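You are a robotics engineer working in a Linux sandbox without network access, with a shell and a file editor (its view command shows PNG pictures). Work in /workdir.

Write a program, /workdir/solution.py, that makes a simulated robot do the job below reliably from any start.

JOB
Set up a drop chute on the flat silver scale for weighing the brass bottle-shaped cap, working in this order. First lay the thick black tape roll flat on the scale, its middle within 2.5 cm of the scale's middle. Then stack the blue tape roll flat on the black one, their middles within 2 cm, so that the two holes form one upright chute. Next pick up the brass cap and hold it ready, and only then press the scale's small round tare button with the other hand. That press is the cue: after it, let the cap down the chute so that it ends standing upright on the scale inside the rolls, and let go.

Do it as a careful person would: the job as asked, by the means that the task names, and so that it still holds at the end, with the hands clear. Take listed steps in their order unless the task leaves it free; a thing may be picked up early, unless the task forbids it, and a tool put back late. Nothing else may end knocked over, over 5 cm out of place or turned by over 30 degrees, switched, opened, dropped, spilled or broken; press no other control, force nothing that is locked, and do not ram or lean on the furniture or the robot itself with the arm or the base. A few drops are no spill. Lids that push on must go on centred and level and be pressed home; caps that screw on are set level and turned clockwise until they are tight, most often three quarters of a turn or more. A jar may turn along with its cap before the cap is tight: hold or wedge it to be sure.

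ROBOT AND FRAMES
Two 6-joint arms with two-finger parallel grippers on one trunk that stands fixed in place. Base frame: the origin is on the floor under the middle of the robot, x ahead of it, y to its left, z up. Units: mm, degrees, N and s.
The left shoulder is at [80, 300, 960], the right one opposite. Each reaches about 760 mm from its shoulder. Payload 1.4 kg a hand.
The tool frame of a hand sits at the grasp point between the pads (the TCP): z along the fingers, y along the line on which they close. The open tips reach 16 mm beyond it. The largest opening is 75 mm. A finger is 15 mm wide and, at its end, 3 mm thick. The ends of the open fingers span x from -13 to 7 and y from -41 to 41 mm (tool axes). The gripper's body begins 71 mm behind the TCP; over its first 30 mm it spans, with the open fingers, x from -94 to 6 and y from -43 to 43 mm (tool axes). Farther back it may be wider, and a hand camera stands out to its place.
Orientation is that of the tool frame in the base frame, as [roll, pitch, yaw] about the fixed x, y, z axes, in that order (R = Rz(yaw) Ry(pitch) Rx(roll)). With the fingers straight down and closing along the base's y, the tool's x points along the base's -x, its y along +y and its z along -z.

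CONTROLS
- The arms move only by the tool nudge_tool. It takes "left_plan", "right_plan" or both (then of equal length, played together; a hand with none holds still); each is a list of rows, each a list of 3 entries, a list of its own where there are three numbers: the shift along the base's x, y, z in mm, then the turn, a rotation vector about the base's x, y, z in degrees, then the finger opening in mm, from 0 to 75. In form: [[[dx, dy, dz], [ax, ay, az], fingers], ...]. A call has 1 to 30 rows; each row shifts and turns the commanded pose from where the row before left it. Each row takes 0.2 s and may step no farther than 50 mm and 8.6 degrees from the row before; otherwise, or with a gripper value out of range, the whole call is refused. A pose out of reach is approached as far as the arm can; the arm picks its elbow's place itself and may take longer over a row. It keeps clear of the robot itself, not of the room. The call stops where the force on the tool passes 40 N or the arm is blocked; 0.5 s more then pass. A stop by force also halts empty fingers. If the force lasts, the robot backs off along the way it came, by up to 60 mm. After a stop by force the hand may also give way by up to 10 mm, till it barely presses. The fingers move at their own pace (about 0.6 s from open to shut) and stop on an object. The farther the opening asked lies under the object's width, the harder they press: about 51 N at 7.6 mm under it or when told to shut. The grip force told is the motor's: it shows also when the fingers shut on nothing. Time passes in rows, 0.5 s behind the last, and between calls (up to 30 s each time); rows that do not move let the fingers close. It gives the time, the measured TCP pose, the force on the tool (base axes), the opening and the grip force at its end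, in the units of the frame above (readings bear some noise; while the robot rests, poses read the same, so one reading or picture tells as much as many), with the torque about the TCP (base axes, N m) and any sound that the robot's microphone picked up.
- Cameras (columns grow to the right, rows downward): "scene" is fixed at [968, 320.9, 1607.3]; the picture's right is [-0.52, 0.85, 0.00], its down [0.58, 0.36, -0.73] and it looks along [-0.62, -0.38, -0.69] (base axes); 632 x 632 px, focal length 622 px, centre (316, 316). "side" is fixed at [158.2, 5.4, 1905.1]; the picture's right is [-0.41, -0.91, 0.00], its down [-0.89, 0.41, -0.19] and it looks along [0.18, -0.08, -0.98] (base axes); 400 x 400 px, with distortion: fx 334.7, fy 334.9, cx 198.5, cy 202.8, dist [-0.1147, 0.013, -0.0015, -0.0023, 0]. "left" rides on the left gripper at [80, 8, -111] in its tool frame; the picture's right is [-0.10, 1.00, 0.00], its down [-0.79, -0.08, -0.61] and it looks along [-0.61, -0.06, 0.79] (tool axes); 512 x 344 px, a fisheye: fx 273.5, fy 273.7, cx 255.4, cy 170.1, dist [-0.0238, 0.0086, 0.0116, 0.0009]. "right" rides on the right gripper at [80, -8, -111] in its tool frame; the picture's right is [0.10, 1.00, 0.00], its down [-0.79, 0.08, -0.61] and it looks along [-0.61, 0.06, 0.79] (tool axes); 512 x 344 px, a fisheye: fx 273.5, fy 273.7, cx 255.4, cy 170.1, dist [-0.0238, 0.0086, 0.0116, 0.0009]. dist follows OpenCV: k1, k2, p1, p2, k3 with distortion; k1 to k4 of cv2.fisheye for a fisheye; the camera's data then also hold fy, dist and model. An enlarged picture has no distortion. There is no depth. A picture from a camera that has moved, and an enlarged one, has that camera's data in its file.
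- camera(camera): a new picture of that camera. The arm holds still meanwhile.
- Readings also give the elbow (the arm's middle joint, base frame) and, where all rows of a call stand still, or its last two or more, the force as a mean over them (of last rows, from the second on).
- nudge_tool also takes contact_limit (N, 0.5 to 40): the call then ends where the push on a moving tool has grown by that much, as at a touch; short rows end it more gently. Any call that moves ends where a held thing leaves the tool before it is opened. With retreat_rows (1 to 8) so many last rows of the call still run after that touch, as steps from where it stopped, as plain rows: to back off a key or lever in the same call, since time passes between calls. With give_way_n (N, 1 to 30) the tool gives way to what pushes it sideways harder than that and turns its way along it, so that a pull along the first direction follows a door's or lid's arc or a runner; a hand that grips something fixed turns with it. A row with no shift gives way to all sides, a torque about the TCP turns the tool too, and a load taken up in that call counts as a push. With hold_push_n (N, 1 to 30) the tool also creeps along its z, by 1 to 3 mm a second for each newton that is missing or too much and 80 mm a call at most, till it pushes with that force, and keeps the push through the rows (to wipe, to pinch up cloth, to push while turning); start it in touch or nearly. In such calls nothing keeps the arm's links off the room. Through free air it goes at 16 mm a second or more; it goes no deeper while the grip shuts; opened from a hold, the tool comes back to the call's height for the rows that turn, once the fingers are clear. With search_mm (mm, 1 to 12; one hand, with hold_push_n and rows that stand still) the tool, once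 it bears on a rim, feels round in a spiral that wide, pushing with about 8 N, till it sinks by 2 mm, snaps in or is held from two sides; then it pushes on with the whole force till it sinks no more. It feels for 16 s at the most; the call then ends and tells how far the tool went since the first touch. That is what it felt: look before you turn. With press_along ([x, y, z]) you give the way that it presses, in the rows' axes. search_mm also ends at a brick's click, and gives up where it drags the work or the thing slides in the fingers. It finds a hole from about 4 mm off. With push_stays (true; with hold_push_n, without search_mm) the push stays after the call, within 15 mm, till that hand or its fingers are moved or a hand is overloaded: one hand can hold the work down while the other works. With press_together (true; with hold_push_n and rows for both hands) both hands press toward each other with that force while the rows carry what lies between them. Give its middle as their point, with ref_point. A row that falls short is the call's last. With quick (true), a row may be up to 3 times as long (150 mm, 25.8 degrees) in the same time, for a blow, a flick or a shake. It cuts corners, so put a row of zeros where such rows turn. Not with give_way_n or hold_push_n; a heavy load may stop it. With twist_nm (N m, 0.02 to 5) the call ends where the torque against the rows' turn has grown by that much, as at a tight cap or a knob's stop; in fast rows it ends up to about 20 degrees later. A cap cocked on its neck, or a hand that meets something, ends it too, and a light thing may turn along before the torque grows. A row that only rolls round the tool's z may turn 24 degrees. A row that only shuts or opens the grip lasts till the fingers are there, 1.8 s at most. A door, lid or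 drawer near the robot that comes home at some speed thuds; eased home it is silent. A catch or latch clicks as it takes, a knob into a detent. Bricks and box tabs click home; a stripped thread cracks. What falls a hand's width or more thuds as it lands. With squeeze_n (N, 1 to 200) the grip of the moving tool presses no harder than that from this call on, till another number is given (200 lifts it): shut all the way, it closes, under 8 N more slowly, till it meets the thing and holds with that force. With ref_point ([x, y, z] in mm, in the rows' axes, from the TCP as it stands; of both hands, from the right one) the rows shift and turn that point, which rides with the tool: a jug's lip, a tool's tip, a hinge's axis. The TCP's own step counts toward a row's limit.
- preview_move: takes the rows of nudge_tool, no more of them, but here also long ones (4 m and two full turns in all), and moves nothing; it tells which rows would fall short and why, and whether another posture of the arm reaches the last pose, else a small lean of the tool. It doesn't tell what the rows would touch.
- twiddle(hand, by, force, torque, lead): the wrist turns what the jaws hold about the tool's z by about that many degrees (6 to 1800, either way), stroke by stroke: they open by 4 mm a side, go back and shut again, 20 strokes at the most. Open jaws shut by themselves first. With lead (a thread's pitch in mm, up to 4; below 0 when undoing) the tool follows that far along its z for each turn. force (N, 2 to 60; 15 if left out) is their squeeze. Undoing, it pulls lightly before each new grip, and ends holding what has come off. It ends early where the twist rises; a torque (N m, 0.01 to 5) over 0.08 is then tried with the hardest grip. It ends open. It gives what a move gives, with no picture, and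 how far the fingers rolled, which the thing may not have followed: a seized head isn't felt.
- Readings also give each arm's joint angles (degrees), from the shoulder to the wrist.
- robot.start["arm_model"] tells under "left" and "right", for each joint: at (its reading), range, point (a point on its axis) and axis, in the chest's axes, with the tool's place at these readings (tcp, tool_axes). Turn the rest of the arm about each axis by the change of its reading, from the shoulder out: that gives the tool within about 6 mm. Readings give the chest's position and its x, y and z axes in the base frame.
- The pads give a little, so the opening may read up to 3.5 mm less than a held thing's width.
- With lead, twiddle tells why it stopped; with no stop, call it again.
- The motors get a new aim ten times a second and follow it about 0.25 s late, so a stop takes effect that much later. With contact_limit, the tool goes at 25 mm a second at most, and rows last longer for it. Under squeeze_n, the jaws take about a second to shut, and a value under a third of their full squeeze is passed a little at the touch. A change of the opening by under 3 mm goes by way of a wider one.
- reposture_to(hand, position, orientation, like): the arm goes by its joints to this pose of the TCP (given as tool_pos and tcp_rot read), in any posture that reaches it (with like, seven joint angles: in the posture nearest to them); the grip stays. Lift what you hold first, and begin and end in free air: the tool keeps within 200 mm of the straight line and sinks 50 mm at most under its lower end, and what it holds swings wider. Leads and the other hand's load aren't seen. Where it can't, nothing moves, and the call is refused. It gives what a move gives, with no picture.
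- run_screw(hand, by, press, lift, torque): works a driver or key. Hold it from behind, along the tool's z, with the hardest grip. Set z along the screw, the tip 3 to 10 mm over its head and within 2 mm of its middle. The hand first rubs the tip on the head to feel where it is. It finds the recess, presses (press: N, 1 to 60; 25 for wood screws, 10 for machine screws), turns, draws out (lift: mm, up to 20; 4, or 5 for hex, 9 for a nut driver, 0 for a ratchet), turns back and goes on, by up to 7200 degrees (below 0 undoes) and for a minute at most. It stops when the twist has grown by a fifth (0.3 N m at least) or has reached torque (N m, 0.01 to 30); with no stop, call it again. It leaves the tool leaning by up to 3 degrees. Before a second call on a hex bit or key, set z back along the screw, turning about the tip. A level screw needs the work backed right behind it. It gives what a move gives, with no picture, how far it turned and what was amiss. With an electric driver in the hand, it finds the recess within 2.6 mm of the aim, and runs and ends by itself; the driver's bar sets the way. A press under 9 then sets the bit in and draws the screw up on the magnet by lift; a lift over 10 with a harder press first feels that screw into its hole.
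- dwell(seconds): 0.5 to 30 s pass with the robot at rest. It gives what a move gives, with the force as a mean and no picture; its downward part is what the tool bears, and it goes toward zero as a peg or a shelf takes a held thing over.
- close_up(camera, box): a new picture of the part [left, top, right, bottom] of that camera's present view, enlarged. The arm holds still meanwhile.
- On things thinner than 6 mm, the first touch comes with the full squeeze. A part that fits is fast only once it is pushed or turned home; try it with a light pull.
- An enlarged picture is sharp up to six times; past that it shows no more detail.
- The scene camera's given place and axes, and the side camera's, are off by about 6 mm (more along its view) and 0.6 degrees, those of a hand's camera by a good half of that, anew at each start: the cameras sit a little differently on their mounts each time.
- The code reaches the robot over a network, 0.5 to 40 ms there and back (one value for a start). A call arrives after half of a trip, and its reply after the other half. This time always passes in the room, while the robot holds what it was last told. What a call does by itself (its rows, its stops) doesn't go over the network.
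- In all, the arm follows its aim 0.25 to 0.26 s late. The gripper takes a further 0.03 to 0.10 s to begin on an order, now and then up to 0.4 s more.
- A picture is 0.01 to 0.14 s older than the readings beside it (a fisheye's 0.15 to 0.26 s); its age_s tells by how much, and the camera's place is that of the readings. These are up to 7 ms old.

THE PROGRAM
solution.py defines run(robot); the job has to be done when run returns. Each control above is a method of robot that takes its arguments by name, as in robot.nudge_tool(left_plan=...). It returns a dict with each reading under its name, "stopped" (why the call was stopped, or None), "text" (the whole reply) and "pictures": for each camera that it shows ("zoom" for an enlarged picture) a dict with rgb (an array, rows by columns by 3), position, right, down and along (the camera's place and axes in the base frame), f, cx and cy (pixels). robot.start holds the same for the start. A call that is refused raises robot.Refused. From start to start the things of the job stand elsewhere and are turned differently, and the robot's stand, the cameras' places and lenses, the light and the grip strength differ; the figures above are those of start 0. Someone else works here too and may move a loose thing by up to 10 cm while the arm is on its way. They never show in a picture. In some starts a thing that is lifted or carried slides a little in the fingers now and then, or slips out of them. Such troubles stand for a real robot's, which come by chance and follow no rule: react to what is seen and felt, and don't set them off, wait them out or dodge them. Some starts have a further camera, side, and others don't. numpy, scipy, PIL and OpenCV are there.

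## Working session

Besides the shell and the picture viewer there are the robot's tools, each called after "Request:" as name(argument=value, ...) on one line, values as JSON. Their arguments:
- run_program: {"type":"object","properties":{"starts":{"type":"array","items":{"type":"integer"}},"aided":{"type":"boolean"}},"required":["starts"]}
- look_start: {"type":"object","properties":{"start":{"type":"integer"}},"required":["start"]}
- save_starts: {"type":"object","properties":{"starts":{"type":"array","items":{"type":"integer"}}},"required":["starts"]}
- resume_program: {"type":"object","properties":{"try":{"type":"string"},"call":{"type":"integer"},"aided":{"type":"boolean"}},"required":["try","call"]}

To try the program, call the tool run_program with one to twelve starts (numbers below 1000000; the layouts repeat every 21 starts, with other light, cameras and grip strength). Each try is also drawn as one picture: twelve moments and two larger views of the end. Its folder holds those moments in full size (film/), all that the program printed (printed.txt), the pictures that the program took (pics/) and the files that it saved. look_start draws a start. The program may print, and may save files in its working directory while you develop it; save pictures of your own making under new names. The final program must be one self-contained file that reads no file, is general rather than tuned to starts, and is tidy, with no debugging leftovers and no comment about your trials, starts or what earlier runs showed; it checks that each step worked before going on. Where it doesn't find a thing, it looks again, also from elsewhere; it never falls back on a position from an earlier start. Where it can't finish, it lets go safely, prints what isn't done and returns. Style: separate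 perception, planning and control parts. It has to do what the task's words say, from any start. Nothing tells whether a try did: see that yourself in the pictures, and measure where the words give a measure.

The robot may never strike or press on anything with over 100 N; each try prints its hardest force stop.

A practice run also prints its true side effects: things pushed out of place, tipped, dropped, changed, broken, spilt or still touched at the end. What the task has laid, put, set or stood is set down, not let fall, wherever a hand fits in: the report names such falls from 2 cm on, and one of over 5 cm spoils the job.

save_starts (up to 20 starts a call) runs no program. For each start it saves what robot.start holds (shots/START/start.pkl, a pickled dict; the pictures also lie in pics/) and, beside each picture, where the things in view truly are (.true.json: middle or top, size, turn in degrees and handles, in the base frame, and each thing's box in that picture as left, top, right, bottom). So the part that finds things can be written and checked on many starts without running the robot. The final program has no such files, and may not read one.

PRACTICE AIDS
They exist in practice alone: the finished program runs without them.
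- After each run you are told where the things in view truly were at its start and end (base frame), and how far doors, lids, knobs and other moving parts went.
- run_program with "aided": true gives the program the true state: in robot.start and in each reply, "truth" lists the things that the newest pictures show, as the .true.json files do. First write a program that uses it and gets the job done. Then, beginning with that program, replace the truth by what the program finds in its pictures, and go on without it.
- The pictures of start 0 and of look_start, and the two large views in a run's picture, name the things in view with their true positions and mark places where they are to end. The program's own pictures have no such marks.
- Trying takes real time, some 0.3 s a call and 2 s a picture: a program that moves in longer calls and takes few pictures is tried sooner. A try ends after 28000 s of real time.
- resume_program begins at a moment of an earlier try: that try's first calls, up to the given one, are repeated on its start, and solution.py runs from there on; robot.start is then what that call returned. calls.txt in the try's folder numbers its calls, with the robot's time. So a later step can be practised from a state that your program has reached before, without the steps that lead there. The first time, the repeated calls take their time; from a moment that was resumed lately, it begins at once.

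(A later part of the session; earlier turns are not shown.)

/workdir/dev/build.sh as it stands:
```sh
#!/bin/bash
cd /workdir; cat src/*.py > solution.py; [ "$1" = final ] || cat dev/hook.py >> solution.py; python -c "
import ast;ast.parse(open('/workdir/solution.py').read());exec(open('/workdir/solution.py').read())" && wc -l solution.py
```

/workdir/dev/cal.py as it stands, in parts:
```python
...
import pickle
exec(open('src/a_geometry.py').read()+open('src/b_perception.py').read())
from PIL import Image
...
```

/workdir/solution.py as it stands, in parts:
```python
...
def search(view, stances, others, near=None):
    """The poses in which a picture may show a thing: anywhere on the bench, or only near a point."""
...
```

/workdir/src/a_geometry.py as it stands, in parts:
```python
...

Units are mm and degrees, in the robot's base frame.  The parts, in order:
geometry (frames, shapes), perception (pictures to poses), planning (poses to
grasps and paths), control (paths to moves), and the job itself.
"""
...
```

```bash
cd /workdir && cat src/d_planning.py src/e_control.py
```

```text
# =============================================================================
# Planning
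# =============================================================================

class Setback(Exception):
    """A step has not worked.  The job goes on from a fresh look."""


class Mishap(Setback):
    """A setback by chance, which is no reason to give up or to choose otherwise."""


class Grips:
    """The ways to take a thing or to touch a spot: tool poses in its frame, all facing along +x.

    The hand comes down the thing's axis by rise, with the fingers at the given opening.
    """

    def __init__(self, poses, opening, rise, widths=None):
        self.poses, self.opening, self.rise, self.widths = poses, opening, rise, widths


def with_tip_at(tip, tilt):
    R = attitude(0, tilt)
    return Pose(np.asarray(tip) - R @ Hand.TIP, R)


def wall_pinches(roll):
    """One finger inside a roll and one outside, as deep as the pads fit against the curved wall."""
    poses = []
    for tilt, side in itertools.product(range(20, 71, 5), (1, -1)):
        slope, ahead = np.tan(np.radians(tilt)), 11 * np.cos(np.radians(tilt))
        depth = min(roll.height - 7, (34 - ahead) / slope, 30)
        tip = [(depth * slope - ahead) / 2, side * (roll.HOLE + roll.radius - 2) / 2, roll.height - depth]
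        poses.append(with_tip_at(tip, tilt))
    return Grips(poses, 46, 50, (14, 27))


def neck_pinches():
    """The cap by its neck: nothing lower stays above the chute's rim."""
    return Grips([with_tip_at([1 + (tilt - 40) / 6, 0, 66.5], tilt) for tilt in range(30, 81, 5)], 40, 45, (9, 24))


def fingertip_touches():
    """The shut fingers with their lowest point on the spot."""
    poses, corners = [], np.array([Hand.TIP, Hand.TIP - [11, 0, 0]])
    for tilt, roll in itertools.product(range(20, 71, 5), (0, 40, -40, 80, -80)):
        R = attitude(0, tilt) @ turn([0, 0, roll])
        share = np.clip(0.5 - 1.2 * R[2, 0], 0, 1)
        poses.append(Pose(-R @ (share * corners[0] + (1 - share) * corners[1]), R))
    return Grips(poses, 0, 40)


GRIPS = {BLACK_ROLL: wall_pinches(BLACK_ROLL), BLUE_ROLL: wall_pinches(BLUE_ROLL), CAP: neck_pinches()}
TOUCHES = fingertip_touches()


def facing(pose):
    """The azimuth towards which a hand at this pose faces."""
    return bearing(pose.R[:, 1]) - 90


def axis_frame(pose):
    """The frame of a round thing, without the turn about its own axis."""
    return Pose(pose.p, turn(unit(np.cross(UP, pose.R[:, 2])) * pose.lean))


def free_spots(world, shape, homes):
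    """Places of the bench with good room for a thing, on the lines between places where things have stood."""
    others = world.things(but=[shape]) + [thing for lost, thing in world.last_seen.items() if not world.knows(lost)]
    spots = {tuple(np.round(a + share * (b - a)))
             for a, b in itertools.combinations(homes, 2) for share in (0, 0.2, 0.4, 0.6, 0.8, 1)}
    return [spot for spot in np.array(sorted(spots))
            if all(other.distance(shape.hull + spot).min() > 20 for other in others)]


class Planner:
    """Chooses poses and paths for one hand, among the things and the other arm.

    The other hand is where it is now, or at other_at.  A jitter above 0 varies the choices.
    """
    BESIDE_BUTTONS = 370.0      # the bench is free this far to the sides of its start buttons

    def __init__(self, world, side, other_at=None):
        self.world, self.side, self.chain, self.other_at = world, side, world.chains[side], other_at
        self.jitter, self.dice = 0.0, np.random.default_rng(0)

    def other_arm(self):
        parts = self.world.outline_parts(OTHER[self.side], self.other_at)
        links = [np.linspace(part[:8], part[8:], 8).reshape(-1, 3) for part in parts[Hand.PARTS + 2:]]
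        return cKDTree(np.vstack(parts[:Hand.PARTS + 2] + links))

    def free_span(self):
        """The least and greatest y between which no other equipment stands."""
        ys = [thing.pose.p[1] + sign * (self.BESIDE_BUTTONS if thing.shape in FIXTURES else 110)
              for thing in self.world.things() for sign in (1, -1)]
        return min(ys + [-430]), max(ys + [430])

    def rooms(self, tools, q, opening, but=(), load=None):
        """Free room (mm) at each pose, between each part of the hand and each obstacle.

        Near the fingertips, whose place is known best, less room counts as enough.
        """
        p, R = np.array([tool.p for tool in tools]), np.array([tool.R for tool in tools])
        fingers = Hand(opening).finger_points()
        clouds = [(fingers, np.interp(fingers[:, 2], [-50, -10], [0, 8])),
                  (np.vstack([Hand.BODY, Hand.WRIST, Hand.CAMERA]), 0.0)]
        if load is not None:
            clouds.append((load, 0.0))
        things, (right, left), rooms, coarse = self.world.things(but), self.free_span(), [], []
        for cloud, allowance in clouds:
            points = cloud @ R.transpose(0, 2, 1) + p[:, None]
            rooms += [(thing.distance(points) + allowance).min(1) for thing in things]
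            rooms.append((points[..., 2] - BENCH_Z + allowance).min(1))
            rooms.append(np.minimum(left - points[..., 1], points[..., 1] - right).min(1))
            coarse.append(points[:, ::5])
        joints = self.chain.forward(q)[2]
        forearm = np.linspace(joints[:, 2], joints[:, 4], 6, axis=1)
        other = self.other_arm()
        rooms.append(other.query(np.concatenate(coarse, 1), distance_upper_bound=150)[0].min(1) - 40)
        rooms.append(other.query(forearm, distance_upper_bound=200)[0].min(1) - 70)
        return np.transpose(rooms)

    def costs(self, tools, opening, back, but=()):
        """How tight each pose is, and the way back from it, for the joints and for room."""
        costs = self.jitter * self.dice.random(len(tools))
        for lift in (0.0, back):
            alive = np.flatnonzero(np.isfinite(costs))
            if len(alive):
                q, reached = self.world.postures_for(self.side, [tools[k].moved(lift) for k in alive])
                slack = np.where(reached, self.chain.slack(q), -1)
                costs[alive] += np.where(slack > 2, np.exp(-slack / 4) + 0.02 * ((q[:, 4] - 90) / 45) ** 2, np.inf)
        alive = np.flatnonzero(np.isfinite(costs))
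        for lift in (0.0, back / 3) if len(alive) else ():
            lifted = [tools[k].moved(lift) for k in alive]
            rooms = self.rooms(lifted, self.world.postures_for(self.side, lifted)[0], opening, but)
            costs[alive] += np.where(rooms.min(1) > 4, np.exp(-np.maximum(rooms, 0) / 6).sum(1), np.inf)
        return costs

    def is_free(self, tool, opening, but=()):
        """Whether the hand still fits at a pose that was chosen earlier."""
        return self.rooms([tool], self.world.postures_for(self.side, [tool])[0], opening, but).min() > 0

    def options(self, frame, poses, opening, rise, but=()):
        """For each of these poses in a frame: the cost and the tool pose at its best azimuth."""
        azimuths = bearing(frame.p - self.chain.shoulder) + np.arange(-70, 71, 7)
        tools = [frame @ Pose([0, 0, 0], turn(azimuth * UP)) @ pose for pose in poses for azimuth in azimuths]
        costs = self.costs(tools, opening, rise * frame.R[:, 2], but).reshape(len(poses), -1)
        return costs.min(1), [tools[k * len(azimuths) + best] for k, best in enumerate(costs.argmin(1))]

    def pick(self, shape, pose, spot, rise):
        """The cost and tool pose of the best grip on a thing at a pose that also serves to set it on a spot."""
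        grips = GRIPS[shape]
        costs, tools = self.options(axis_frame(pose), grips.poses, grips.opening, grips.rise, [shape])
        costs += self.options(Pose(spot), grips.poses, grips.opening, rise, [shape])[0]
        costs += [0.05 * ((180 - grip.lean - 35) / 30) ** 2 for grip in grips.poses]
        return costs.min(), tools[costs.argmin()]

    def pick_lying_cap(self, but=()):
        """The cost and tool pose of the best pinch across the neck of the cap as it lies."""
        cap = self.world.pose(CAP)
        neck, axis = cap.to_world(CAP.NECK_MIDDLE), cap.R[:, 2]
        attitudes = [turn(roll * axis) @ attitude(bearing(sign * axis), tilt)
                     for sign in (1, -1) for tilt in range(-40, 57, 4) for roll in range(-40, 41, 8)]
        tools = [Pose(neck - R @ Hand.PINCH, R) for R in attitudes]
        costs = self.costs(tools, GRIPS[CAP].opening, 60 * UP, [CAP, *but])
        costs += [0.2 * (1 + R[:, 2] @ axis) + 2 * R[2, 1] ** 2 for R in attitudes]
        return costs.min(), tools[costs.argmin()]

    def dangle(self):
        """A pose near the present one from which a loosely held cap hangs as it is best set down."""
        here = self.world.tool(self.side).p
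        inward = heading(bearing(self.chain.shoulder - here))
        poses = [Pose(here + way * inward, attitude(bearing(-inward), 45)) for way in range(0, 200, 20)]
        costs = self.costs([pose.moved(-70 * UP) for pose in poses], CAP.NECK * 2, 70 * UP, [CAP])
        return poses[(costs + 0.05 * np.arange(len(poses))).argmin()]

    def grip(self, azimuth=0.0, lean=0.0):
        """The hand's pose, facing azimuth, when its load stands on the origin and leans forward by lean."""
        shape = self.world.load(self.side)
        grip = self.world.pose(shape).inverse() @ self.world.tool(self.side)
        stand = Pose(shape.radius * abs(np.sin(np.radians(lean))) * UP,
                     turn(azimuth * UP) @ turn([0, lean, 0]) @ turn(-facing(grip) * UP))
        return stand @ grip

    def place(self, spot, rise, most_lean):
        """The cost of the best way to stand the load on a spot, with the azimuth and lean for its grip."""
        shape, leans = self.world.load(self.side), np.arange(-most_lean, most_lean + 1, 6)
        costs, tools = self.options(Pose(spot), [self.grip(0, lean) for lean in leans],
                                    GRIPS[shape].opening, rise, [shape])
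        costs += np.abs(leans) / 6
        return costs.min(), facing(tools[costs.argmin()]), leans[costs.argmin()]

    def waits(self, point):
        """Poses at which the hand holds its load low beside a point and well clear, the handiest first."""
        shape = self.world.load(self.side)
        here, grip = self.world.thing(shape), self.grip()
        spots = [point + 40 * UP + reach * heading(angle)
                 for reach in (120, 160, 200, 260, 330) for angle in range(0, 360, 20)]
        spots.sort(key=lambda spot: np.linalg.norm(spot - here.pose.p) + 2 * np.linalg.norm(spot - point))
        tools = [Pose(spot, turn(bearing(spot - self.chain.shoulder) * UP)) @ grip for spot in spots]
        q, reached = self.world.postures_for(self.side, tools)
        rooms = self.rooms(tools, q, self.world.opening(self.side), [shape], grip.to_local(shape.hull))
        good = reached & (self.chain.slack(q) > 4) & (rooms.min(1) > 25) & (rooms[:, -2:].min(1) > 45)
        front = min(thing.pose.p[0] for thing in self.world.things())
        return [tool for tool, spot, fits in zip(tools, spots, good) if fits and spot[0] > front - 10]

    def touch(self, point, but=()):
        """The cost and tool pose of the best way to put the fingertips on a point."""
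        costs, tools = self.options(Pose(point), TOUCHES.poses, TOUCHES.opening, TOUCHES.rise, but)
        costs += [0.05 * ((180 - pose.lean - 35) / 30) ** 2 + 0.15 * abs(pose.R[2, 1]) for pose in TOUCHES.poses]
        return costs.min(), tools[costs.argmin()]

    def swing(self, start, goal):
        """Close-set poses from start to goal, going round the shoulder as the arm does."""
        pivot = Pose(self.chain.shoulder)
        start, goal = pivot.inverse() @ start, pivot.inverse() @ goal
        angle = bearing(goal.p) - bearing(start.p)
        rest = start.offset_to(Pose([0, 0, 0], turn(-angle * UP)) @ goal)
        count = int(max(np.linalg.norm(goal.p - start.p) / 10, abs(angle), np.linalg.norm(rest[3:]) / 2)) + 1
        return [pivot @ Pose([0, 0, 0], turn(s * angle * UP)) @ start.moved(s * rest[:3], s * rest[3:])
                for s in np.linspace(0, 1, count + 1)]

    def route(self, goal):
        """The lowest path from here to goal that leaves good room, else the roomiest; None if all are tight."""
        start, shape = self.world.tool(self.side), self.world.load(self.side)
        load = start.to_local(self.world.thing(shape).hull) if shape else None
        best = (6.0, None)
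        for rise, draw_in in itertools.product((None, 0, 25, 50, 80, 120, 170), (0, 60)):
            stops = [start, goal]
            if rise is not None:
                level = max(start.p[2], goal.p[2]) + rise
                stops[1:1] = [end.moved((level - end.p[2]) * UP
                                        + draw_in * heading(bearing(self.chain.shoulder - end.p))) for end in stops]
            path = [pose for a, b in zip(stops, stops[1:]) for pose in self.swing(a, b)]
            q, reached = self.world.postures_for(self.side, path)
            slack = self.chain.slack(q)
            if reached.all() and slack.min() > min(slack[0], slack[-1], 2) - 1:
                rooms = self.rooms(path, q, self.world.opening(self.side), [shape], load)
                way = [np.linalg.norm([pose.p - end.p for pose in path], axis=1)[:, None] for end in (start, goal)]
                wanted = np.minimum(np.minimum(rooms[0] + 0.2 * way[0], rooms[-1] + 0.2 * way[1]), 25) - 2
                merit = 20 + (rooms - wanted).min()
                if merit >= 20:
                    return path
                if merit > best[0]:
                    best = (merit, path)
        return best[1]


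# =============================================================================
# Control
# =============================================================================

STILL = np.zeros(6)
LIGHT_SQUEEZE, FULL_SQUEEZE = 6, 200


class Arm:
    """Moves one hand to true poses, and passes every reading on to the world."""
    MM_PER_DEGREE = 5.0

    def __init__(self, robot, world, side):
        self.robot, self.world, self.side = robot, world, side
        self.planner = Planner(world, side)
        self.opening, self.sounds = 75.0, ""

    @property
    def tool(self):
        return self.world.tool(self.side)

    def send(self, steps, **limits):
        """Run steps of six numbers each; a stop or a lost load is a setback."""
        rows = [[step[:3], step[3:], self.opening] for step in np.array(steps).tolist()]
        for first in range(0, len(rows), 30):
            reply = self.robot.nudge_tool(**{f"{self.side}_plan": rows[first:first + 30]}, **limits)
            self.world.note(reply)
            self.sounds += str(reply.get("heard") or "")
            for side in SIDES:
                load = self.world.load(side)
                if load and self.world.opening(side) < GRIPS[load].widths[0] - 4:
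                    self.world.forget(load)
                    raise Mishap(f"the {load.name} has slipped out of the fingers")
            if reply["stopped"]:
                print(f"The robot reports: {reply['stopped']}.")
                raise Setback(f"a move of the {self.side} hand was stopped")

    def follow(self, path, stride):
        """Go along a path of true poses, easing into and out of it, and come to rest."""
        q = self.world.postures_for(self.side, path)[0]
        poses = [Pose(*pose) for pose in zip(*self.planner.chain.forward(q)[:2])]
        legs = np.array([a.offset_to(b) for a, b in zip(poses, poses[1:])])
        turns = np.maximum(np.linalg.norm(legs[:, 3:], axis=1), np.abs(np.diff(q, axis=0)).max(1))
        ends = np.cumsum(np.maximum(np.linalg.norm(legs[:, :3], axis=1), self.MM_PER_DEGREE * turns) + 1e-6)
        for count in itertools.count(1):
            paces = np.minimum(np.minimum(np.arange(1, count + 1), np.arange(count, 0, -1)), 4) * stride / 4
            if paces.sum() >= ends[-1]:
                break
        stops = [poses[0]]
        for mark in np.interp(np.cumsum(paces) * ends[-1] / paces.sum(), np.r_[0, ends], np.arange(len(poses))):
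            k = min(int(mark), len(legs) - 1)
            stops.append(poses[k].moved(*((mark - k) * legs[k]).reshape(2, 3)))
        self.send([a.offset_to(b) for a, b in zip(stops, stops[1:])] + [STILL] * 3)

    def move(self, goal, stride=16.0):
        """Go a short, direct way."""
        self.follow(self.planner.swing(self.tool, goal), stride)

    def descend(self, goal, tolerance, up=UP):
        """Come down a line to a pose by halves, and never back up: a reversal makes the soft joints jump."""
        for _ in range(9):
            miss = self.tool.offset_to(goal)
            height = -miss[:3] @ up
            if max(np.linalg.norm(miss[:3] + height * up), height, np.linalg.norm(miss[3:])) < tolerance:
                return
            self.move(goal.moved(min(height, max(height / 2 - 3, 0)) * up))

    def travel(self, goal):
        """Go to a pose by a free way."""
        path = self.planner.route(goal)
        if path is None:
            raise Setback(f"there is no free way for the {self.side} hand")
        self.follow(path, 24 if self.world.load(self.side) else 33)
        self.rise(goal.p[2])

    def rise(self, height):
        """Go straight up, as far as the arm reaches."""
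        for _ in range(2):
            path = self.planner.swing(self.tool, Pose([*self.tool.p[:2], height], self.tool.R))
            q, reached = self.world.postures_for(self.side, path)
            slack = self.planner.chain.slack(q)
            count = np.cumprod(reached & (slack > min(slack[0], 2) - 1)).sum()
            if count > 1 and self.tool.p[2] < height - 9:
                self.follow(path[:count], 20)

    def push_down(self, point, newtons):
        """Press a point of the hand or its load straight down; give the share of the way that it went."""
        step = newtons * self.planner.chain.yielding(self.world.posture(self.side), point)
        before = self.tool.p[2]
        count = int(np.linalg.norm(step[:3]) / 8) + 1
        self.send([step / count] * count + [STILL] * 2)
        return (self.tool.p[2] - before) / step[2]

    def set_fingers(self, opening, **limits):
        if opening != self.opening or limits:
            self.opening = float(opening)
            self.send([STILL] * 3, **limits)

    def shut(self, squeeze):
        """Shut the fingers and give their opening.  A stop, as by a thing that shifts, doesn't mean they are empty."""
        for _ in range(3):
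            with contextlib.suppress(Setback):
                self.set_fingers(0, squeeze_n=squeeze)
                break
        return self.world.opening(self.side)


class Eyes:
    """Takes pictures, and finds the things in them."""

    def __init__(self, robot, world):
        self.robot, self.world = robot, world
        self.fixed = [camera for camera in FIXED_CAMERAS if camera in robot.start["pictures"]]
        self.lenses = {camera: View(robot.start["pictures"][camera]) for camera in self.fixed}

    def picture(self, camera):
        """A new picture; for a hand's, the arms must have stopped creeping."""
        for _ in range(4 if camera in SIDES else 0):
            if self.world.note(self.robot.dwell(seconds=0.5)) < 2.0:
                break
        return self.robot.camera(camera=camera)["pictures"][camera]

    def pictures(self, *hands):
        return {camera: self.picture(camera) for camera in (*self.fixed, *hands)}

    def close_up(self, camera, view, point, radius):
        """An enlarged picture of what lies within radius of a point of a view."""
        half = np.clip(radius * view.pixels_per_mm(point), view.size.max() / 12, view.size.min() / 2)
        middle = np.clip(view.project(point), half, view.size - half)
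        box = np.r_[np.ceil(middle - half), np.floor(middle + half)]
        return self.robot.close_up(camera=camera, box=[int(side) for side in box])["pictures"]["zoom"]

    def look(self, camera):
        observe = self.world.observe_at_hand if camera in SIDES else self.world.observe
        return observe(camera, self.picture(camera))

    def close_ups(self, thing):
        """An enlarged picture of a thing's place from each fixed camera."""
        return {camera: self.close_up(camera, lens.at(self.world.camera(camera, lens.told)),
                                      thing.middle, thing.shape.size + 40) for camera, lens in self.lenses.items()}

    def sees_closely(self, shape):
        pictures = self.close_ups(self.world.thing(shape))
        return any([self.world.observe(camera, picture).get(shape) for camera, picture in pictures.items()])

    def stances(self, shape, fallen):
        """How a thing may rest, as far as its outline tells: as it should, and as after a fall."""
        turns = {Scale: range(0, 180, 6), StartButton: range(0, 90, 15)}.get(type(shape), [0])
        levels = [BENCH_Z] + [thing.top[2] for thing in self.world.things()
                              if thing.shape is BLACK_ROLL and shape is BLUE_ROLL]
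        yield [Thing(shape, Pose(level * UP, turn(angle * UP))) for angle in turns for level in levels]
        if fallen and shape is CAP:
            yield [Thing(CAP, Pose((BENCH_Z + CAP.radius) * UP - 39 * heading(angle), turn(90 * heading(angle + 90))))
                   for angle in np.arange(0.0, 360, 15)]
        elif fallen and isinstance(shape, Roll):
            for lean, step in [(15, 45), (30, 45), (45, 30), (60, 20)]:
                level = BENCH_Z + shape.radius * np.sin(np.radians(lean))
                yield [Thing(shape, Pose(level * UP, turn(lean * heading(angle))))
                       for angle in np.arange(0.0, 360, step)]

    def find(self, shape, pictures, fallen=False, near=None):
        """Search pictures for a thing, and check the place on which they agree best in an enlarged one."""
        views = {camera: self.world.view(camera, picture) for camera, picture in pictures.items()}
        others = self.world.things()
        for camera, view in views.items():
            likely = [self.world.rested(thing, view.pose.p) for stances in self.stances(shape, fallen)
                      for thing in search(view, stances, others, near)]
            ratings = {thing: agreement(views.values(), thing, others) for thing in likely}
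            likely = sorted((thing for thing in likely if ratings[thing] > 0), key=ratings.get, reverse=True)
            while likely:
                here = [thing for thing in likely if np.linalg.norm(thing.middle - likely[0].middle) < 30]
                likely = [thing for thing in likely if thing not in here]
                zoom = self.world.view(camera, self.close_up(camera, view, here[0].middle, shape.size + 30))
                totals = {thing: ratings[thing] + 2 * agreement([zoom], thing, others) for thing in here}
                best = max(here, key=totals.get)
                if totals[best] > 0.5:
                    propped = shape in GRIPS and any(other.distance(best.hull).min() < 5 for other in others)
                    self.world.put(best, spread(12, 5, 5, 5) if best.pose.lean or propped else spread(12, 0.3, 0.1, 4))
                    self.world.sight(camera, zoom, shape)
                    return True
        return False

    def find_cap_in(self, roll, pictures):
        """Too little shows of a cap inside a roll for a search: try each way in which it can rest there."""
        views = {camera: self.world.view(camera, picture)
                 for camera, picture in {**pictures, **self.close_ups(roll)}.items()}
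        caps = [Thing(CAP, Pose(roll.pose.p + way * heading(angle) + CAP.radius * np.sin(np.radians(lean)) * UP,
                                turn(lean * heading(angle + 90))))
                for lean, way, step in [(0, 0, 360), (0, 13, 60), (44, -22, 20), (56, -24, 20)]
                for angle in np.arange(0.0, 360, step)]
        ratings = {cap: agreement(views.values(), cap, self.world.things()) for cap in caps}
        best = max(caps, key=ratings.get)
        if ratings[best] > 0.2:
            self.world.put(best, spread(5, 2, 6, 6) if best.pose.lean else spread(6, 0.3, 0.1, 0.1))
            for camera, view in views.items():
                self.world.sight(camera, view, CAP)
```

```bash
cd /workdir && cat src/f_job.py
```

```text
# =============================================================================
# The job
# =============================================================================

class Workcell:
    """The robot at its bench: keeps track of the things, and picks them up and sets them down."""
    # Where a hand looks from, and waits: x, y (mirrored for the right hand), z, azimuth and tilt.
    OUTLOOKS = [(290, 360, 1085, -12, 30), (330, 170, 1090, -25, 25), (330, 340, 1100, 20, 35),
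                (470, 250, 1100, -15, 42), (230, 330, 1080, -40, 12)]

    def __init__(self, robot):
        self.robot, self.world = robot, World(robot.start)
        self.eyes = Eyes(robot, self.world)
        self.arms = {side: Arm(robot, self.world, side) for side in SIDES}
        self.homes = []         # where the loose things have stood
        self.laid = set()       # the things that have come to their present place by being set down

    # ---- knowing how things stand

    def lost(self):
        return [shape for shape in LOOSE if not self.world.knows(shape)]

    def rests_on(self, shape, base, tolerance):
        if not (self.world.knows(shape) and self.world.knows(base)) or self.world.holders[shape]:
            return False
        pose, top = self.world.pose(shape), self.world.thing(base).top
        return pose.lean < 5 and abs(pose.p[2] - top[2]) < 6 and np.linalg.norm((pose.p - top)[:2]) < tolerance

    def is_covered(self, shape):
        return shape is BLACK_ROLL and self.rests_on(BLUE_ROLL, shape, 45)

    def hunt(self, shapes, pictures, fallen=False):
        """Search pictures all over for those of the things whose place is not known."""
        for shape in shapes:
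            if not self.world.knows(shape):
                self.eyes.find(shape, pictures, fallen)

    def find_again(self, shape, pictures):
        """Search for a thing around where it was last seen."""
        self.world.forget(shape)
        self.eyes.find(shape, pictures, True, self.world.last_seen[shape].middle)
        if not self.world.knows(shape) and shape is CAP and self.world.knows(BLACK_ROLL):
            self.eyes.find_cap_in(self.world.thing(BLACK_ROLL), pictures)
        return self.world.knows(shape)

    def check(self, side, *needed):
        """Look whether all lies where it is thought to, and search for what doesn't."""
        shapes = [shape for shape in LOOSE if self.world.knows(shape) and not self.is_covered(shape)]
        scene = self.eyes.look("scene")
        for shape in shapes:            # what may have been moved must not be taken for an error of the arm
            if scene.get(shape) == 0 and not self.world.holders[shape]:
                self.world.fade(shape, 1.0, spread(25, 0, 0, 5))
        hand = self.eyes.look(side) if side else {}
        for shape in shapes:
            thing, supports = self.world.thing(shape), (scene.get(shape), hand.get(shape))
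            missed_at_hand = hand.get(shape) == 0 and shape in needed
            if self.world.holders[shape]:
                if hand.get(shape) == 0 and self.world.holders[shape] == side:
                    self.world.sight_swung(side, self.eyes.picture(side))
            elif missed_at_hand or (0 in supports and not any(supports)):
                seen = self.eyes.sees_closely(shape)
                if missed_at_hand or not seen:
                    found = self.find_again(shape, self.eyes.pictures(*filter(None, [side])))
                    if not found and (seen or shape not in needed):
                        self.world.put(thing, spread(3, 0.5, 0.3, 1))
        for shape in needed:
            if not self.world.knows(shape):
                raise Setback(f"the {shape.name} is not to be seen")

    def first_look(self):
        """Find the things, raise the hands, and learn the arms' errors from a look with each."""
        pictures = self.robot.start["pictures"]
        self.hunt(FIXTURES + LOOSE, {camera: pictures[camera] for camera in self.eyes.fixed})
        for camera in self.eyes.fixed:
            self.world.observe(camera, pictures[camera])
        for side in SIDES:
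            self.world.sight_fingers(side, pictures[side])
        for side, arm in self.arms.items():
            arm.rise(BENCH_Z + 125)
            self.park(arm)
            picture = self.eyes.picture(side)
            self.world.sight_fingers(side, picture)
            self.world.observe_at_hand(side, picture)
        if not all(map(self.world.knows, FIXTURES)):
            self.hunt(FIXTURES, self.eyes.pictures(*SIDES))

    def seek_lost(self):
        """Search with all cameras for the things whose place is not known."""
        if self.lost():
            pictures = self.eyes.pictures(*SIDES)
            for shape in self.lost():
                if shape in self.world.last_seen:
                    self.find_again(shape, pictures)
            self.hunt(LOOSE, pictures)
            self.hunt(LOOSE, pictures, fallen=True)

    def survey(self):
        """With empty hands: make sure of every thing's place, from further outlooks if need be."""
        for outlook in self.OUTLOOKS:
            for arm in self.arms.values():
                self.park(arm, outlook)
            self.seek_lost()            # first, since a thing that has fallen may hide another
            with contextlib.suppress(Setback):
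                self.check(None, *LOOSE)
            self.seek_lost()
            if not self.lost():
                break
        for arm in self.arms.values():
            self.park(arm)
        self.homes = self.homes or [np.r_[thing.pose.p[:2], BENCH_Z] for thing in self.world.things(but=FIXTURES)]

    # ---- picking up

    def outlook(self, side, outlook=OUTLOOKS[0]):
        x, y, z, azimuth, tilt = outlook
        return Pose([x, SIDES[side] * y, z], attitude(SIDES[side] * azimuth, tilt))

    def park(self, arm, outlook=OUTLOOKS[0]):
        goal = self.outlook(arm.side, outlook)
        if np.linalg.norm(arm.tool.p - goal.p) > 30:
            arm.travel(goal)

    def best_pick(self, shape, pose, spot, rise, burdens=None):
        """The cost, arm and tool pose of the best grip to bring a thing to a spot; burdens add to a hand's cost."""
        plans = []
        for side, arm in self.arms.items():
            cost, tool = arm.planner.pick(shape, pose, spot, rise)
            plans.append((cost + (burdens[side] if burdens else 0), arm, tool))
        return min(plans, key=lambda plan: plan[0])

    def take_hold(self, arm, shape, tool, up, squeeze):
        """Bring the open fingers down a line to a grip on a thing, by sight, and shut them."""
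        grips, planned = GRIPS[shape], self.world.pose(shape)
        seat = planned.to_local(tool.p) * UP

        def goal(height):
            pose = self.world.pose(shape)
            shift = pose.to_world(seat) - planned.to_world(seat)
            if np.linalg.norm(shift) > 15 or np.linalg.norm(pose.R[:, 2] - planned.R[:, 2]) > 0.15:
                raise Mishap(f"the {shape.name} has moved")
            if not arm.planner.is_free(tool.moved(shift), grips.opening, [shape]):
                raise Setback(f"something is in the way to the {shape.name}")
            return tool.moved(shift + height * up)

        arm.set_fingers(grips.opening)
        arm.travel(goal(grips.rise + 10))
        self.laid.discard(shape)
        overshoot = 0.0
        for _ in range(3):
            self.check(arm.side, shape)
            arm.descend(goal(grips.rise - 20), 3.0, up)
            self.check(arm.side, shape)
            arm.descend(goal(overshoot), 2.0, up)
            self.eyes.look(arm.side)
            arm.descend(goal(overshoot), 2.0, up)
            if np.linalg.norm(arm.tool.p - goal(0).p) < 3.5:
                break
            overshoot = np.clip(0.7 * (goal(overshoot).p - arm.tool.p) @ up, 0, 6)
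            arm.move(arm.tool.moved(grips.rise * up), 20)
        else:
            raise Setback(f"the fingers do not come to rest at the {shape.name}")
        if not grips.widths[0] < arm.shut(squeeze) < grips.widths[1]:
            arm.set_fingers(grips.opening)
            raise Setback(f"the fingers have missed the {shape.name}")
        self.world.take(shape, arm.side)

    def pick_up(self, arm, shape, tool):
        self.take_hold(arm, shape, tool, self.world.pose(shape).R[:, 2], FULL_SQUEEZE)
        arm.rise(arm.tool.p[2] + 35)
        self.check(arm.side)

    def fetch(self, shape, spot, rise, burdens=None):
        """Pick a thing up for a spot, if need be by way of another place of the bench; give the arm."""
        def plan(pose):
            return self.best_pick(shape, pose, spot, rise, burdens)

        cost, arm, tool = plan(self.world.pose(shape))
        if not np.isfinite(cost):
            self.shift(shape, lambda via: plan(Pose(via))[0])
            cost, arm, tool = plan(self.world.pose(shape))
        if not np.isfinite(cost):
            raise Setback(f"no grip reaches the {shape.name}")
        self.pick_up(arm, shape, tool)
        return arm

    # ---- setting down

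    def set_down(self, arm, spot, rise, *bases, most_lean=18):
        """Stand the load on spot(), coming down by rise, and draw the hand back."""
        shape = self.world.load(arm.side)

        def above(height):
            return Pose(spot() + height * UP) @ arm.planner.grip(azimuth, lean)

        for _ in range(4):
            cost, azimuth, lean = arm.planner.place(spot(), rise, most_lean)
            if not np.isfinite(cost):
                raise Setback(f"there is no room to set the {shape.name} down as it is held")
            aimed = above(rise + 6)
            arm.travel(aimed)
            self.check(arm.side, *bases)
            change = aimed.offset_to(above(rise + 6))
            if (np.linalg.norm(change[:3]) < 15 and np.linalg.norm(change[3:]) < 6
                    and arm.planner.is_free(above(0), GRIPS[shape].opening, [shape])):
                break
        else:
            raise Setback(f"the {shape.name} or its place keeps moving")
        arm.descend(above(rise), 4.0)
        arm.descend(above(12), 3.0)
        self.eyes.look(arm.side)
        arm.descend(above(5), 3.0)
        arm.move(above(-1), 8)
        if not self.touch_down(arm, spot()[2]):
            raise Setback(f"the {shape.name} has not come to rest")
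        self.let_go(arm, spot()[2])
        self.laid.add(shape)
        self.check(arm.side, shape)
        self.park(arm)

    def touch_down(self, arm, level):
        """Feel downward until the load rests on a level; tell whether it does."""
        shape = self.world.load(arm.side)
        return any(arm.push_down(self.world.pose(shape).p, 1.2) < 0.4
                   and self.world.thing(shape).hull[:, 2].min() < level + 5 for _ in range(8))

    def let_go(self, arm, level):
        """Open the fingers on a load that rests on a level, and lift them clear."""
        shape = self.world.load(arm.side)
        self.world.put(Thing(shape, Pose([*self.world.pose(shape).p[:2], level])), spread(4, 0.3, 0.1, 0.1))
        arm.set_fingers(GRIPS[shape].opening)
        arm.rise(arm.tool.p[2] + 50)

    def put_aside(self, arm):
        """Set the load down on the handiest free place of the bench."""
        shape = self.world.load(arm.side)
        spot = min(free_spots(self.world, shape, self.homes), default=None, key=lambda spot: (
            arm.planner.place(spot, 30, 48)[0] + np.linalg.norm(spot - self.world.pose(shape).p) / 400))
        if spot is None:
            raise Setback(f"there is no free place for the {shape.name}")
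        self.set_down(arm, lambda: spot, 30, most_lean=48)

    def leave_load(self, arm):
        """The last resort: lower the load as it is held onto whatever is below, and let go."""
        shape = self.world.load(arm.side)
        arm.descend(arm.tool.moved(-self.world.height_above_ground(shape) * UP), 4.0)
        level = self.world.thing(shape).hull[:, 2].min()
        self.touch_down(arm, level)
        self.let_go(arm, level)
        self.world.forget(shape)

    def clear_hands(self):
        """Get both hands empty and up, the empty one first."""
        for arm in sorted(self.arms.values(), key=lambda arm: self.world.load(arm.side) is not None):
            if self.world.load(arm.side):
                arm.rise(arm.tool.p[2] + 20)
                self.check(arm.side)
                self.seek_lost()
                self.put_aside(arm)
            else:
                arm.rise(BENCH_Z + 140)
                self.park(arm)
                arm.set_fingers(max(arm.opening, 40))

    # ---- putting right

    def shift(self, shape, onward=lambda spot: 0):
        """Move a thing to the free place of the bench that is handiest, counting the onward cost from there."""
        plans = [(*self.best_pick(shape, self.world.pose(shape), spot, 30), spot)
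                 for spot in free_spots(self.world, shape, self.homes)]
        plans = [(cost + onward(spot), arm, tool, spot) for cost, arm, tool, spot in plans if np.isfinite(cost)]
        cost, arm, tool, spot = min(plans, key=lambda plan: plan[0], default=(np.inf, None, None, None))
        if not np.isfinite(cost):
            raise Setback(f"no grip reaches the {shape.name}")
        self.pick_up(arm, shape, tool)
        self.set_down(arm, lambda: spot, 30)

    def best_pinch(self, *gone):
        """The cost, tool pose and arm of the best pinch on the fallen cap, if these things were gone."""
        return min([(*arm.planner.pick_lying_cap(gone), arm) for arm in self.arms.values()], key=lambda plan: plan[0])

    def clear_way_to_cap(self):
        """Move away a roll that keeps the fingers from the fallen cap."""
        neck = self.world.thing(CAP).top
        for rolls in ([BLUE_ROLL], [BLACK_ROLL], [BLUE_ROLL, BLACK_ROLL]):
            if np.isfinite(self.best_pinch(*rolls)[0]):
                first = BLUE_ROLL if self.is_covered(rolls[0]) else rolls[0]
                self.shift(first, lambda spot: 300 / np.linalg.norm(spot - neck))
                return
        raise Setback("no grip reaches the fallen cap")

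    def stand_cap_up(self):
        """Lift the fallen cap by a light pinch on its neck, so that it swings upright, and set it down."""
        cost, tool, arm = self.best_pinch()
        if not np.isfinite(cost):
            self.clear_way_to_cap()
            return
        self.take_hold(arm, CAP, tool, UP, LIGHT_SQUEEZE)
        arm.rise(arm.tool.p[2] + 85)
        self.world.regrip(Thing(CAP, Pose(arm.tool.to_world(Hand.PINCH) - CAP.NECK_MIDDLE)))
        arm.travel(arm.planner.dangle())
        arm.set_fingers(0, squeeze_n=FULL_SQUEEZE)
        self.world.regrip(Thing(CAP, Pose(arm.tool.to_world(Hand.PINCH) - CAP.NECK_MIDDLE)))
        self.world.sight_swung(arm.side, self.eyes.picture(arm.side))
        self.put_aside(arm)


class Job(Workcell):
    """Looks how things stand, does the first step that is still open, and so on until none is left."""
    MOST_ROUNDS, MOST_REPEATS = 40, 4
    OVER_CHUTE = BLACK_ROLL.height + BLUE_ROLL.height + 16

    def chute_floor(self):
        middle = (self.world.pose(BLACK_ROLL).p + self.world.pose(BLUE_ROLL).p) / 2
        return np.r_[middle[:2], self.world.thing(SCALE).top[2]]

    def button(self):
        return self.world.pose(SCALE).to_world(SCALE.BUTTON)

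    def cap_is_in(self):
        return (self.rests_on(CAP, SCALE, 60)
                and np.linalg.norm(self.world.pose(CAP).p - self.chute_floor()) < Roll.HOLE - 12)

    def in_the_way(self, roll, base):
        """The shape of a thing that lies on a roll or on the place where the roll is to go, or None."""
        middle, spot = self.world.thing(roll).middle, self.world.thing(base).top
        for other in self.world.things(but=[*FIXTURES, SCALE, roll, base]):
            for place in [spot, middle] if other.middle[2] > middle[2] else [spot]:
                if np.linalg.norm((other.hull - place)[:, :2], axis=1).min() < roll.radius - 2:
                    return other.shape
        return None

    def stack(self, roll, base):
        def spot():
            return self.world.thing(base).top

        other = self.in_the_way(roll, base)
        if self.world.pose(CAP).lean > 25:
            self.stand_cap_up()
        elif other:
            self.shift(other)
        else:
            self.set_down(self.fetch(roll, spot(), 30), spot, 30, base)

    def hold_ready(self, holder, presser):
        """Bring the cap near the chute, out of the way to the button; give the tool pose for the press."""
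        apart = self.outlook(holder.side)
        cost, tool = Planner(self.world, presser.side, apart).touch(self.button(), [CAP])
        if not np.isfinite(cost):
            raise Setback("the tare button is out of reach")
        for ready in Planner(self.world, holder.side, tool).waits(self.chute_floor())[:8] + [apart]:
            if (holder.planner.route(ready)
                    and Planner(self.world, presser.side, ready).route(tool.moved(TOUCHES.rise * UP))):
                holder.travel(ready)
                return tool
        raise Setback("the hands are in each other's way")

    def press_tare(self, holder, presser):
        """Press the tare button with one arm while the other holds the cap ready."""
        def goal(height):
            if np.linalg.norm(self.button() - aimed) > 15:
                raise Mishap("the scale has moved")
            return tool.moved(self.button() - aimed + height * UP)

        presser.set_fingers(0)
        aimed, tool = self.button(), self.hold_ready(holder, presser)
        presser.travel(goal(TOUCHES.rise + 10))
        for _ in range(3):
            self.check(presser.side, SCALE)
            presser.sounds = ""
            for height in (18, 4):
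                presser.descend(goal(height), 2.0)
                self.eyes.look(presser.side)
            presser.move(goal(-1.5), 8)
            presser.push_down(self.button(), 7.0)
            presser.push_down(self.button(), -7.0)
            presser.rise(goal(TOUCHES.rise).p[2])
            if "click" in presser.sounds:
                self.park(presser)
                return
        self.world.forget(SCALE)
        raise Setback("the tare button has not clicked")

    def weigh_cap(self):
        if self.world.pose(CAP).lean > 25:
            self.stand_cap_up()
            return
        presses = {side: self.arms[OTHER[side]].planner.touch(self.button(), [CAP])[0] for side in SIDES}
        holder = self.fetch(CAP, self.chute_floor(), self.OVER_CHUTE, presses)
        self.press_tare(holder, self.arms[OTHER[holder.side]])
        self.set_down(holder, self.chute_floor, self.OVER_CHUTE, BLUE_ROLL)

    def open_steps(self):
        """What is still to do, in order: in words, and as an action."""
        steps = [("laying the black roll on the scale", lambda: self.stack(BLACK_ROLL, SCALE)),
                 ("stacking the blue roll on the black one", lambda: self.stack(BLUE_ROLL, BLACK_ROLL)),
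                 ("taring the scale and letting the cap down the chute", self.weigh_cap)]
        if not (BLACK_ROLL in self.laid and self.rests_on(BLACK_ROLL, SCALE, 18)):
            return steps
        if not (BLUE_ROLL in self.laid and self.rests_on(BLUE_ROLL, BLACK_ROLL, 13)):
            return steps[1:]
        return [] if CAP in self.laid and self.cap_is_in() else steps[2:]

    def work(self):
        """Go through the open steps.  A setback is followed by a fresh look, and if it recurs, by other choices."""
        setbacks = []
        for _ in range(self.MOST_ROUNDS):
            try:
                if setbacks:
                    self.clear_hands()
                self.survey()
                steps = self.open_steps()
                if not steps or self.lost():
                    return
                steps[0][1]()
            except (Setback, self.robot.Refused) as setback:
                print(f"Setback: {setback}.")
                repeats = 0 if isinstance(setback, Mishap) else setbacks.count(str(setback))
                setbacks.append(str(setback))
                if repeats >= self.MOST_REPEATS:
                    return
                for arm in self.arms.values():
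                    arm.planner.jitter = 0.15 * repeats

    def finish(self):
        """Leave nothing in the hands, and tell what is done and what isn't."""
        for arm in self.arms.values():
            with contextlib.suppress(Setback, self.robot.Refused):
                if self.world.load(arm.side):
                    self.leave_load(arm)
            with contextlib.suppress(Setback, self.robot.Refused):
                arm.rise(BENCH_Z + 140)
                self.park(arm)
        for shape in self.lost():
            print(f"The place of the {shape.name} is not known.")
        undone = [words for words, _ in self.open_steps()]
        print("Not done: " + "; ".join(undone) + "." if undone else
              "Done: the cap stands upright in the chute on the tared scale.")


def run(robot):
    job = Job(robot)
    with contextlib.suppress(Setback, robot.Refused):
        job.first_look()
    job.work()
    job.finish()
```

```bash
cd /workdir && python - <<'EOF'
import re
p='src/c_world.py'
s=open(p).read()
if not s.startswith('# ====='):
    s='''# =============================================================================
# Perception over time: the estimate of the world
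# =============================================================================

'''+s
    open(p,'w').write(s)
p='src/a_geometry.py'
s=open(p).read()
s=s.replace('''Units are mm and degrees, in the robot's base frame.  The parts, in order:
geometry (frames, shapes), perception (pictures to poses), planning (poses to
grasps and paths), control (paths to moves), and the job itself.''','''Units are mm and degrees, in the robot's base frame.  The parts, in order: geometry
(frames, shapes), perception (pictures to poses, and one estimate of them all), planning
(poses to grasps and paths), control (paths to moves), and the job itself.''')
open(p,'w').write(s)
EOF
dev/build.sh final && python - <<'EOF'
import ast,re,collections
src=open('/workdir/solution.py').read()
t=ast.parse(src)
defs=[]
for n in ast.walk(t):
    if isinstance(n,(ast.FunctionDef,ast.ClassDef)): defs.append(n.name)
    if isinstance(n,ast.Name) and isinstance(n.ctx,ast.Store): defs.append(n.id)
    if isinstance(n,ast.Attribute) and isinstance(n.ctx,ast.Store): defs.append(n.attr)
loads=collections.Counter()
for n in ast.walk(t):
    if isinstance(n,ast.Name) and isinstance(n.ctx,ast.Load): loads[n.id]+=1
    if isinstance(n,ast.Attribute) and isinstance(n.ctx,ast.Load): loads[n.attr]+=1
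print('unused:',sorted({d for d in defs if not loads[d]}))
# unused locals/args per function
for f in ast.walk(t):
    if isinstance(f,ast.FunctionDef):
        st={a.arg for a in f.args.args}|{n.id for n in ast.walk(f) if isinstance(n,ast.Name) and isinstance(n.ctx,ast.Store)}
        ld={n.id for n in ast.walk(f) if isinstance(n,ast.Name) and isinstance(n.ctx,ast.Load)}
        u=st-ld-{'self','_'}
        if u: print(f.name,u)
print(max(map(len,src.splitlines())))
print([l for l in src.splitlines() if re.search(r'open\(|pickle|truth|debug|start \d|trial',l)])
EOF
python -m pyflakes solution.py 2>&1 | head; tail -c 300 solution.py; cp -r src keep/src_031
```

```text
1917 solution.py
unused: ['_', '__init__', '__matmul__', 'run']
patch {'eye'}
outline {'eye'}
patch {'eye'}
patch {'eye'}
edges {'eye'}
119
[]
python3.13: No module named pyflakes
)]
        print("Not done: " + "; ".join(undone) + "." if undone else
              "Done: the cap stands upright in the chute on the tared scale.")


def run(robot):
    job = Job(robot)
    with contextlib.suppress(Setback, robot.Refused):
        job.first_look()
    job.work()
    job.finish()
```

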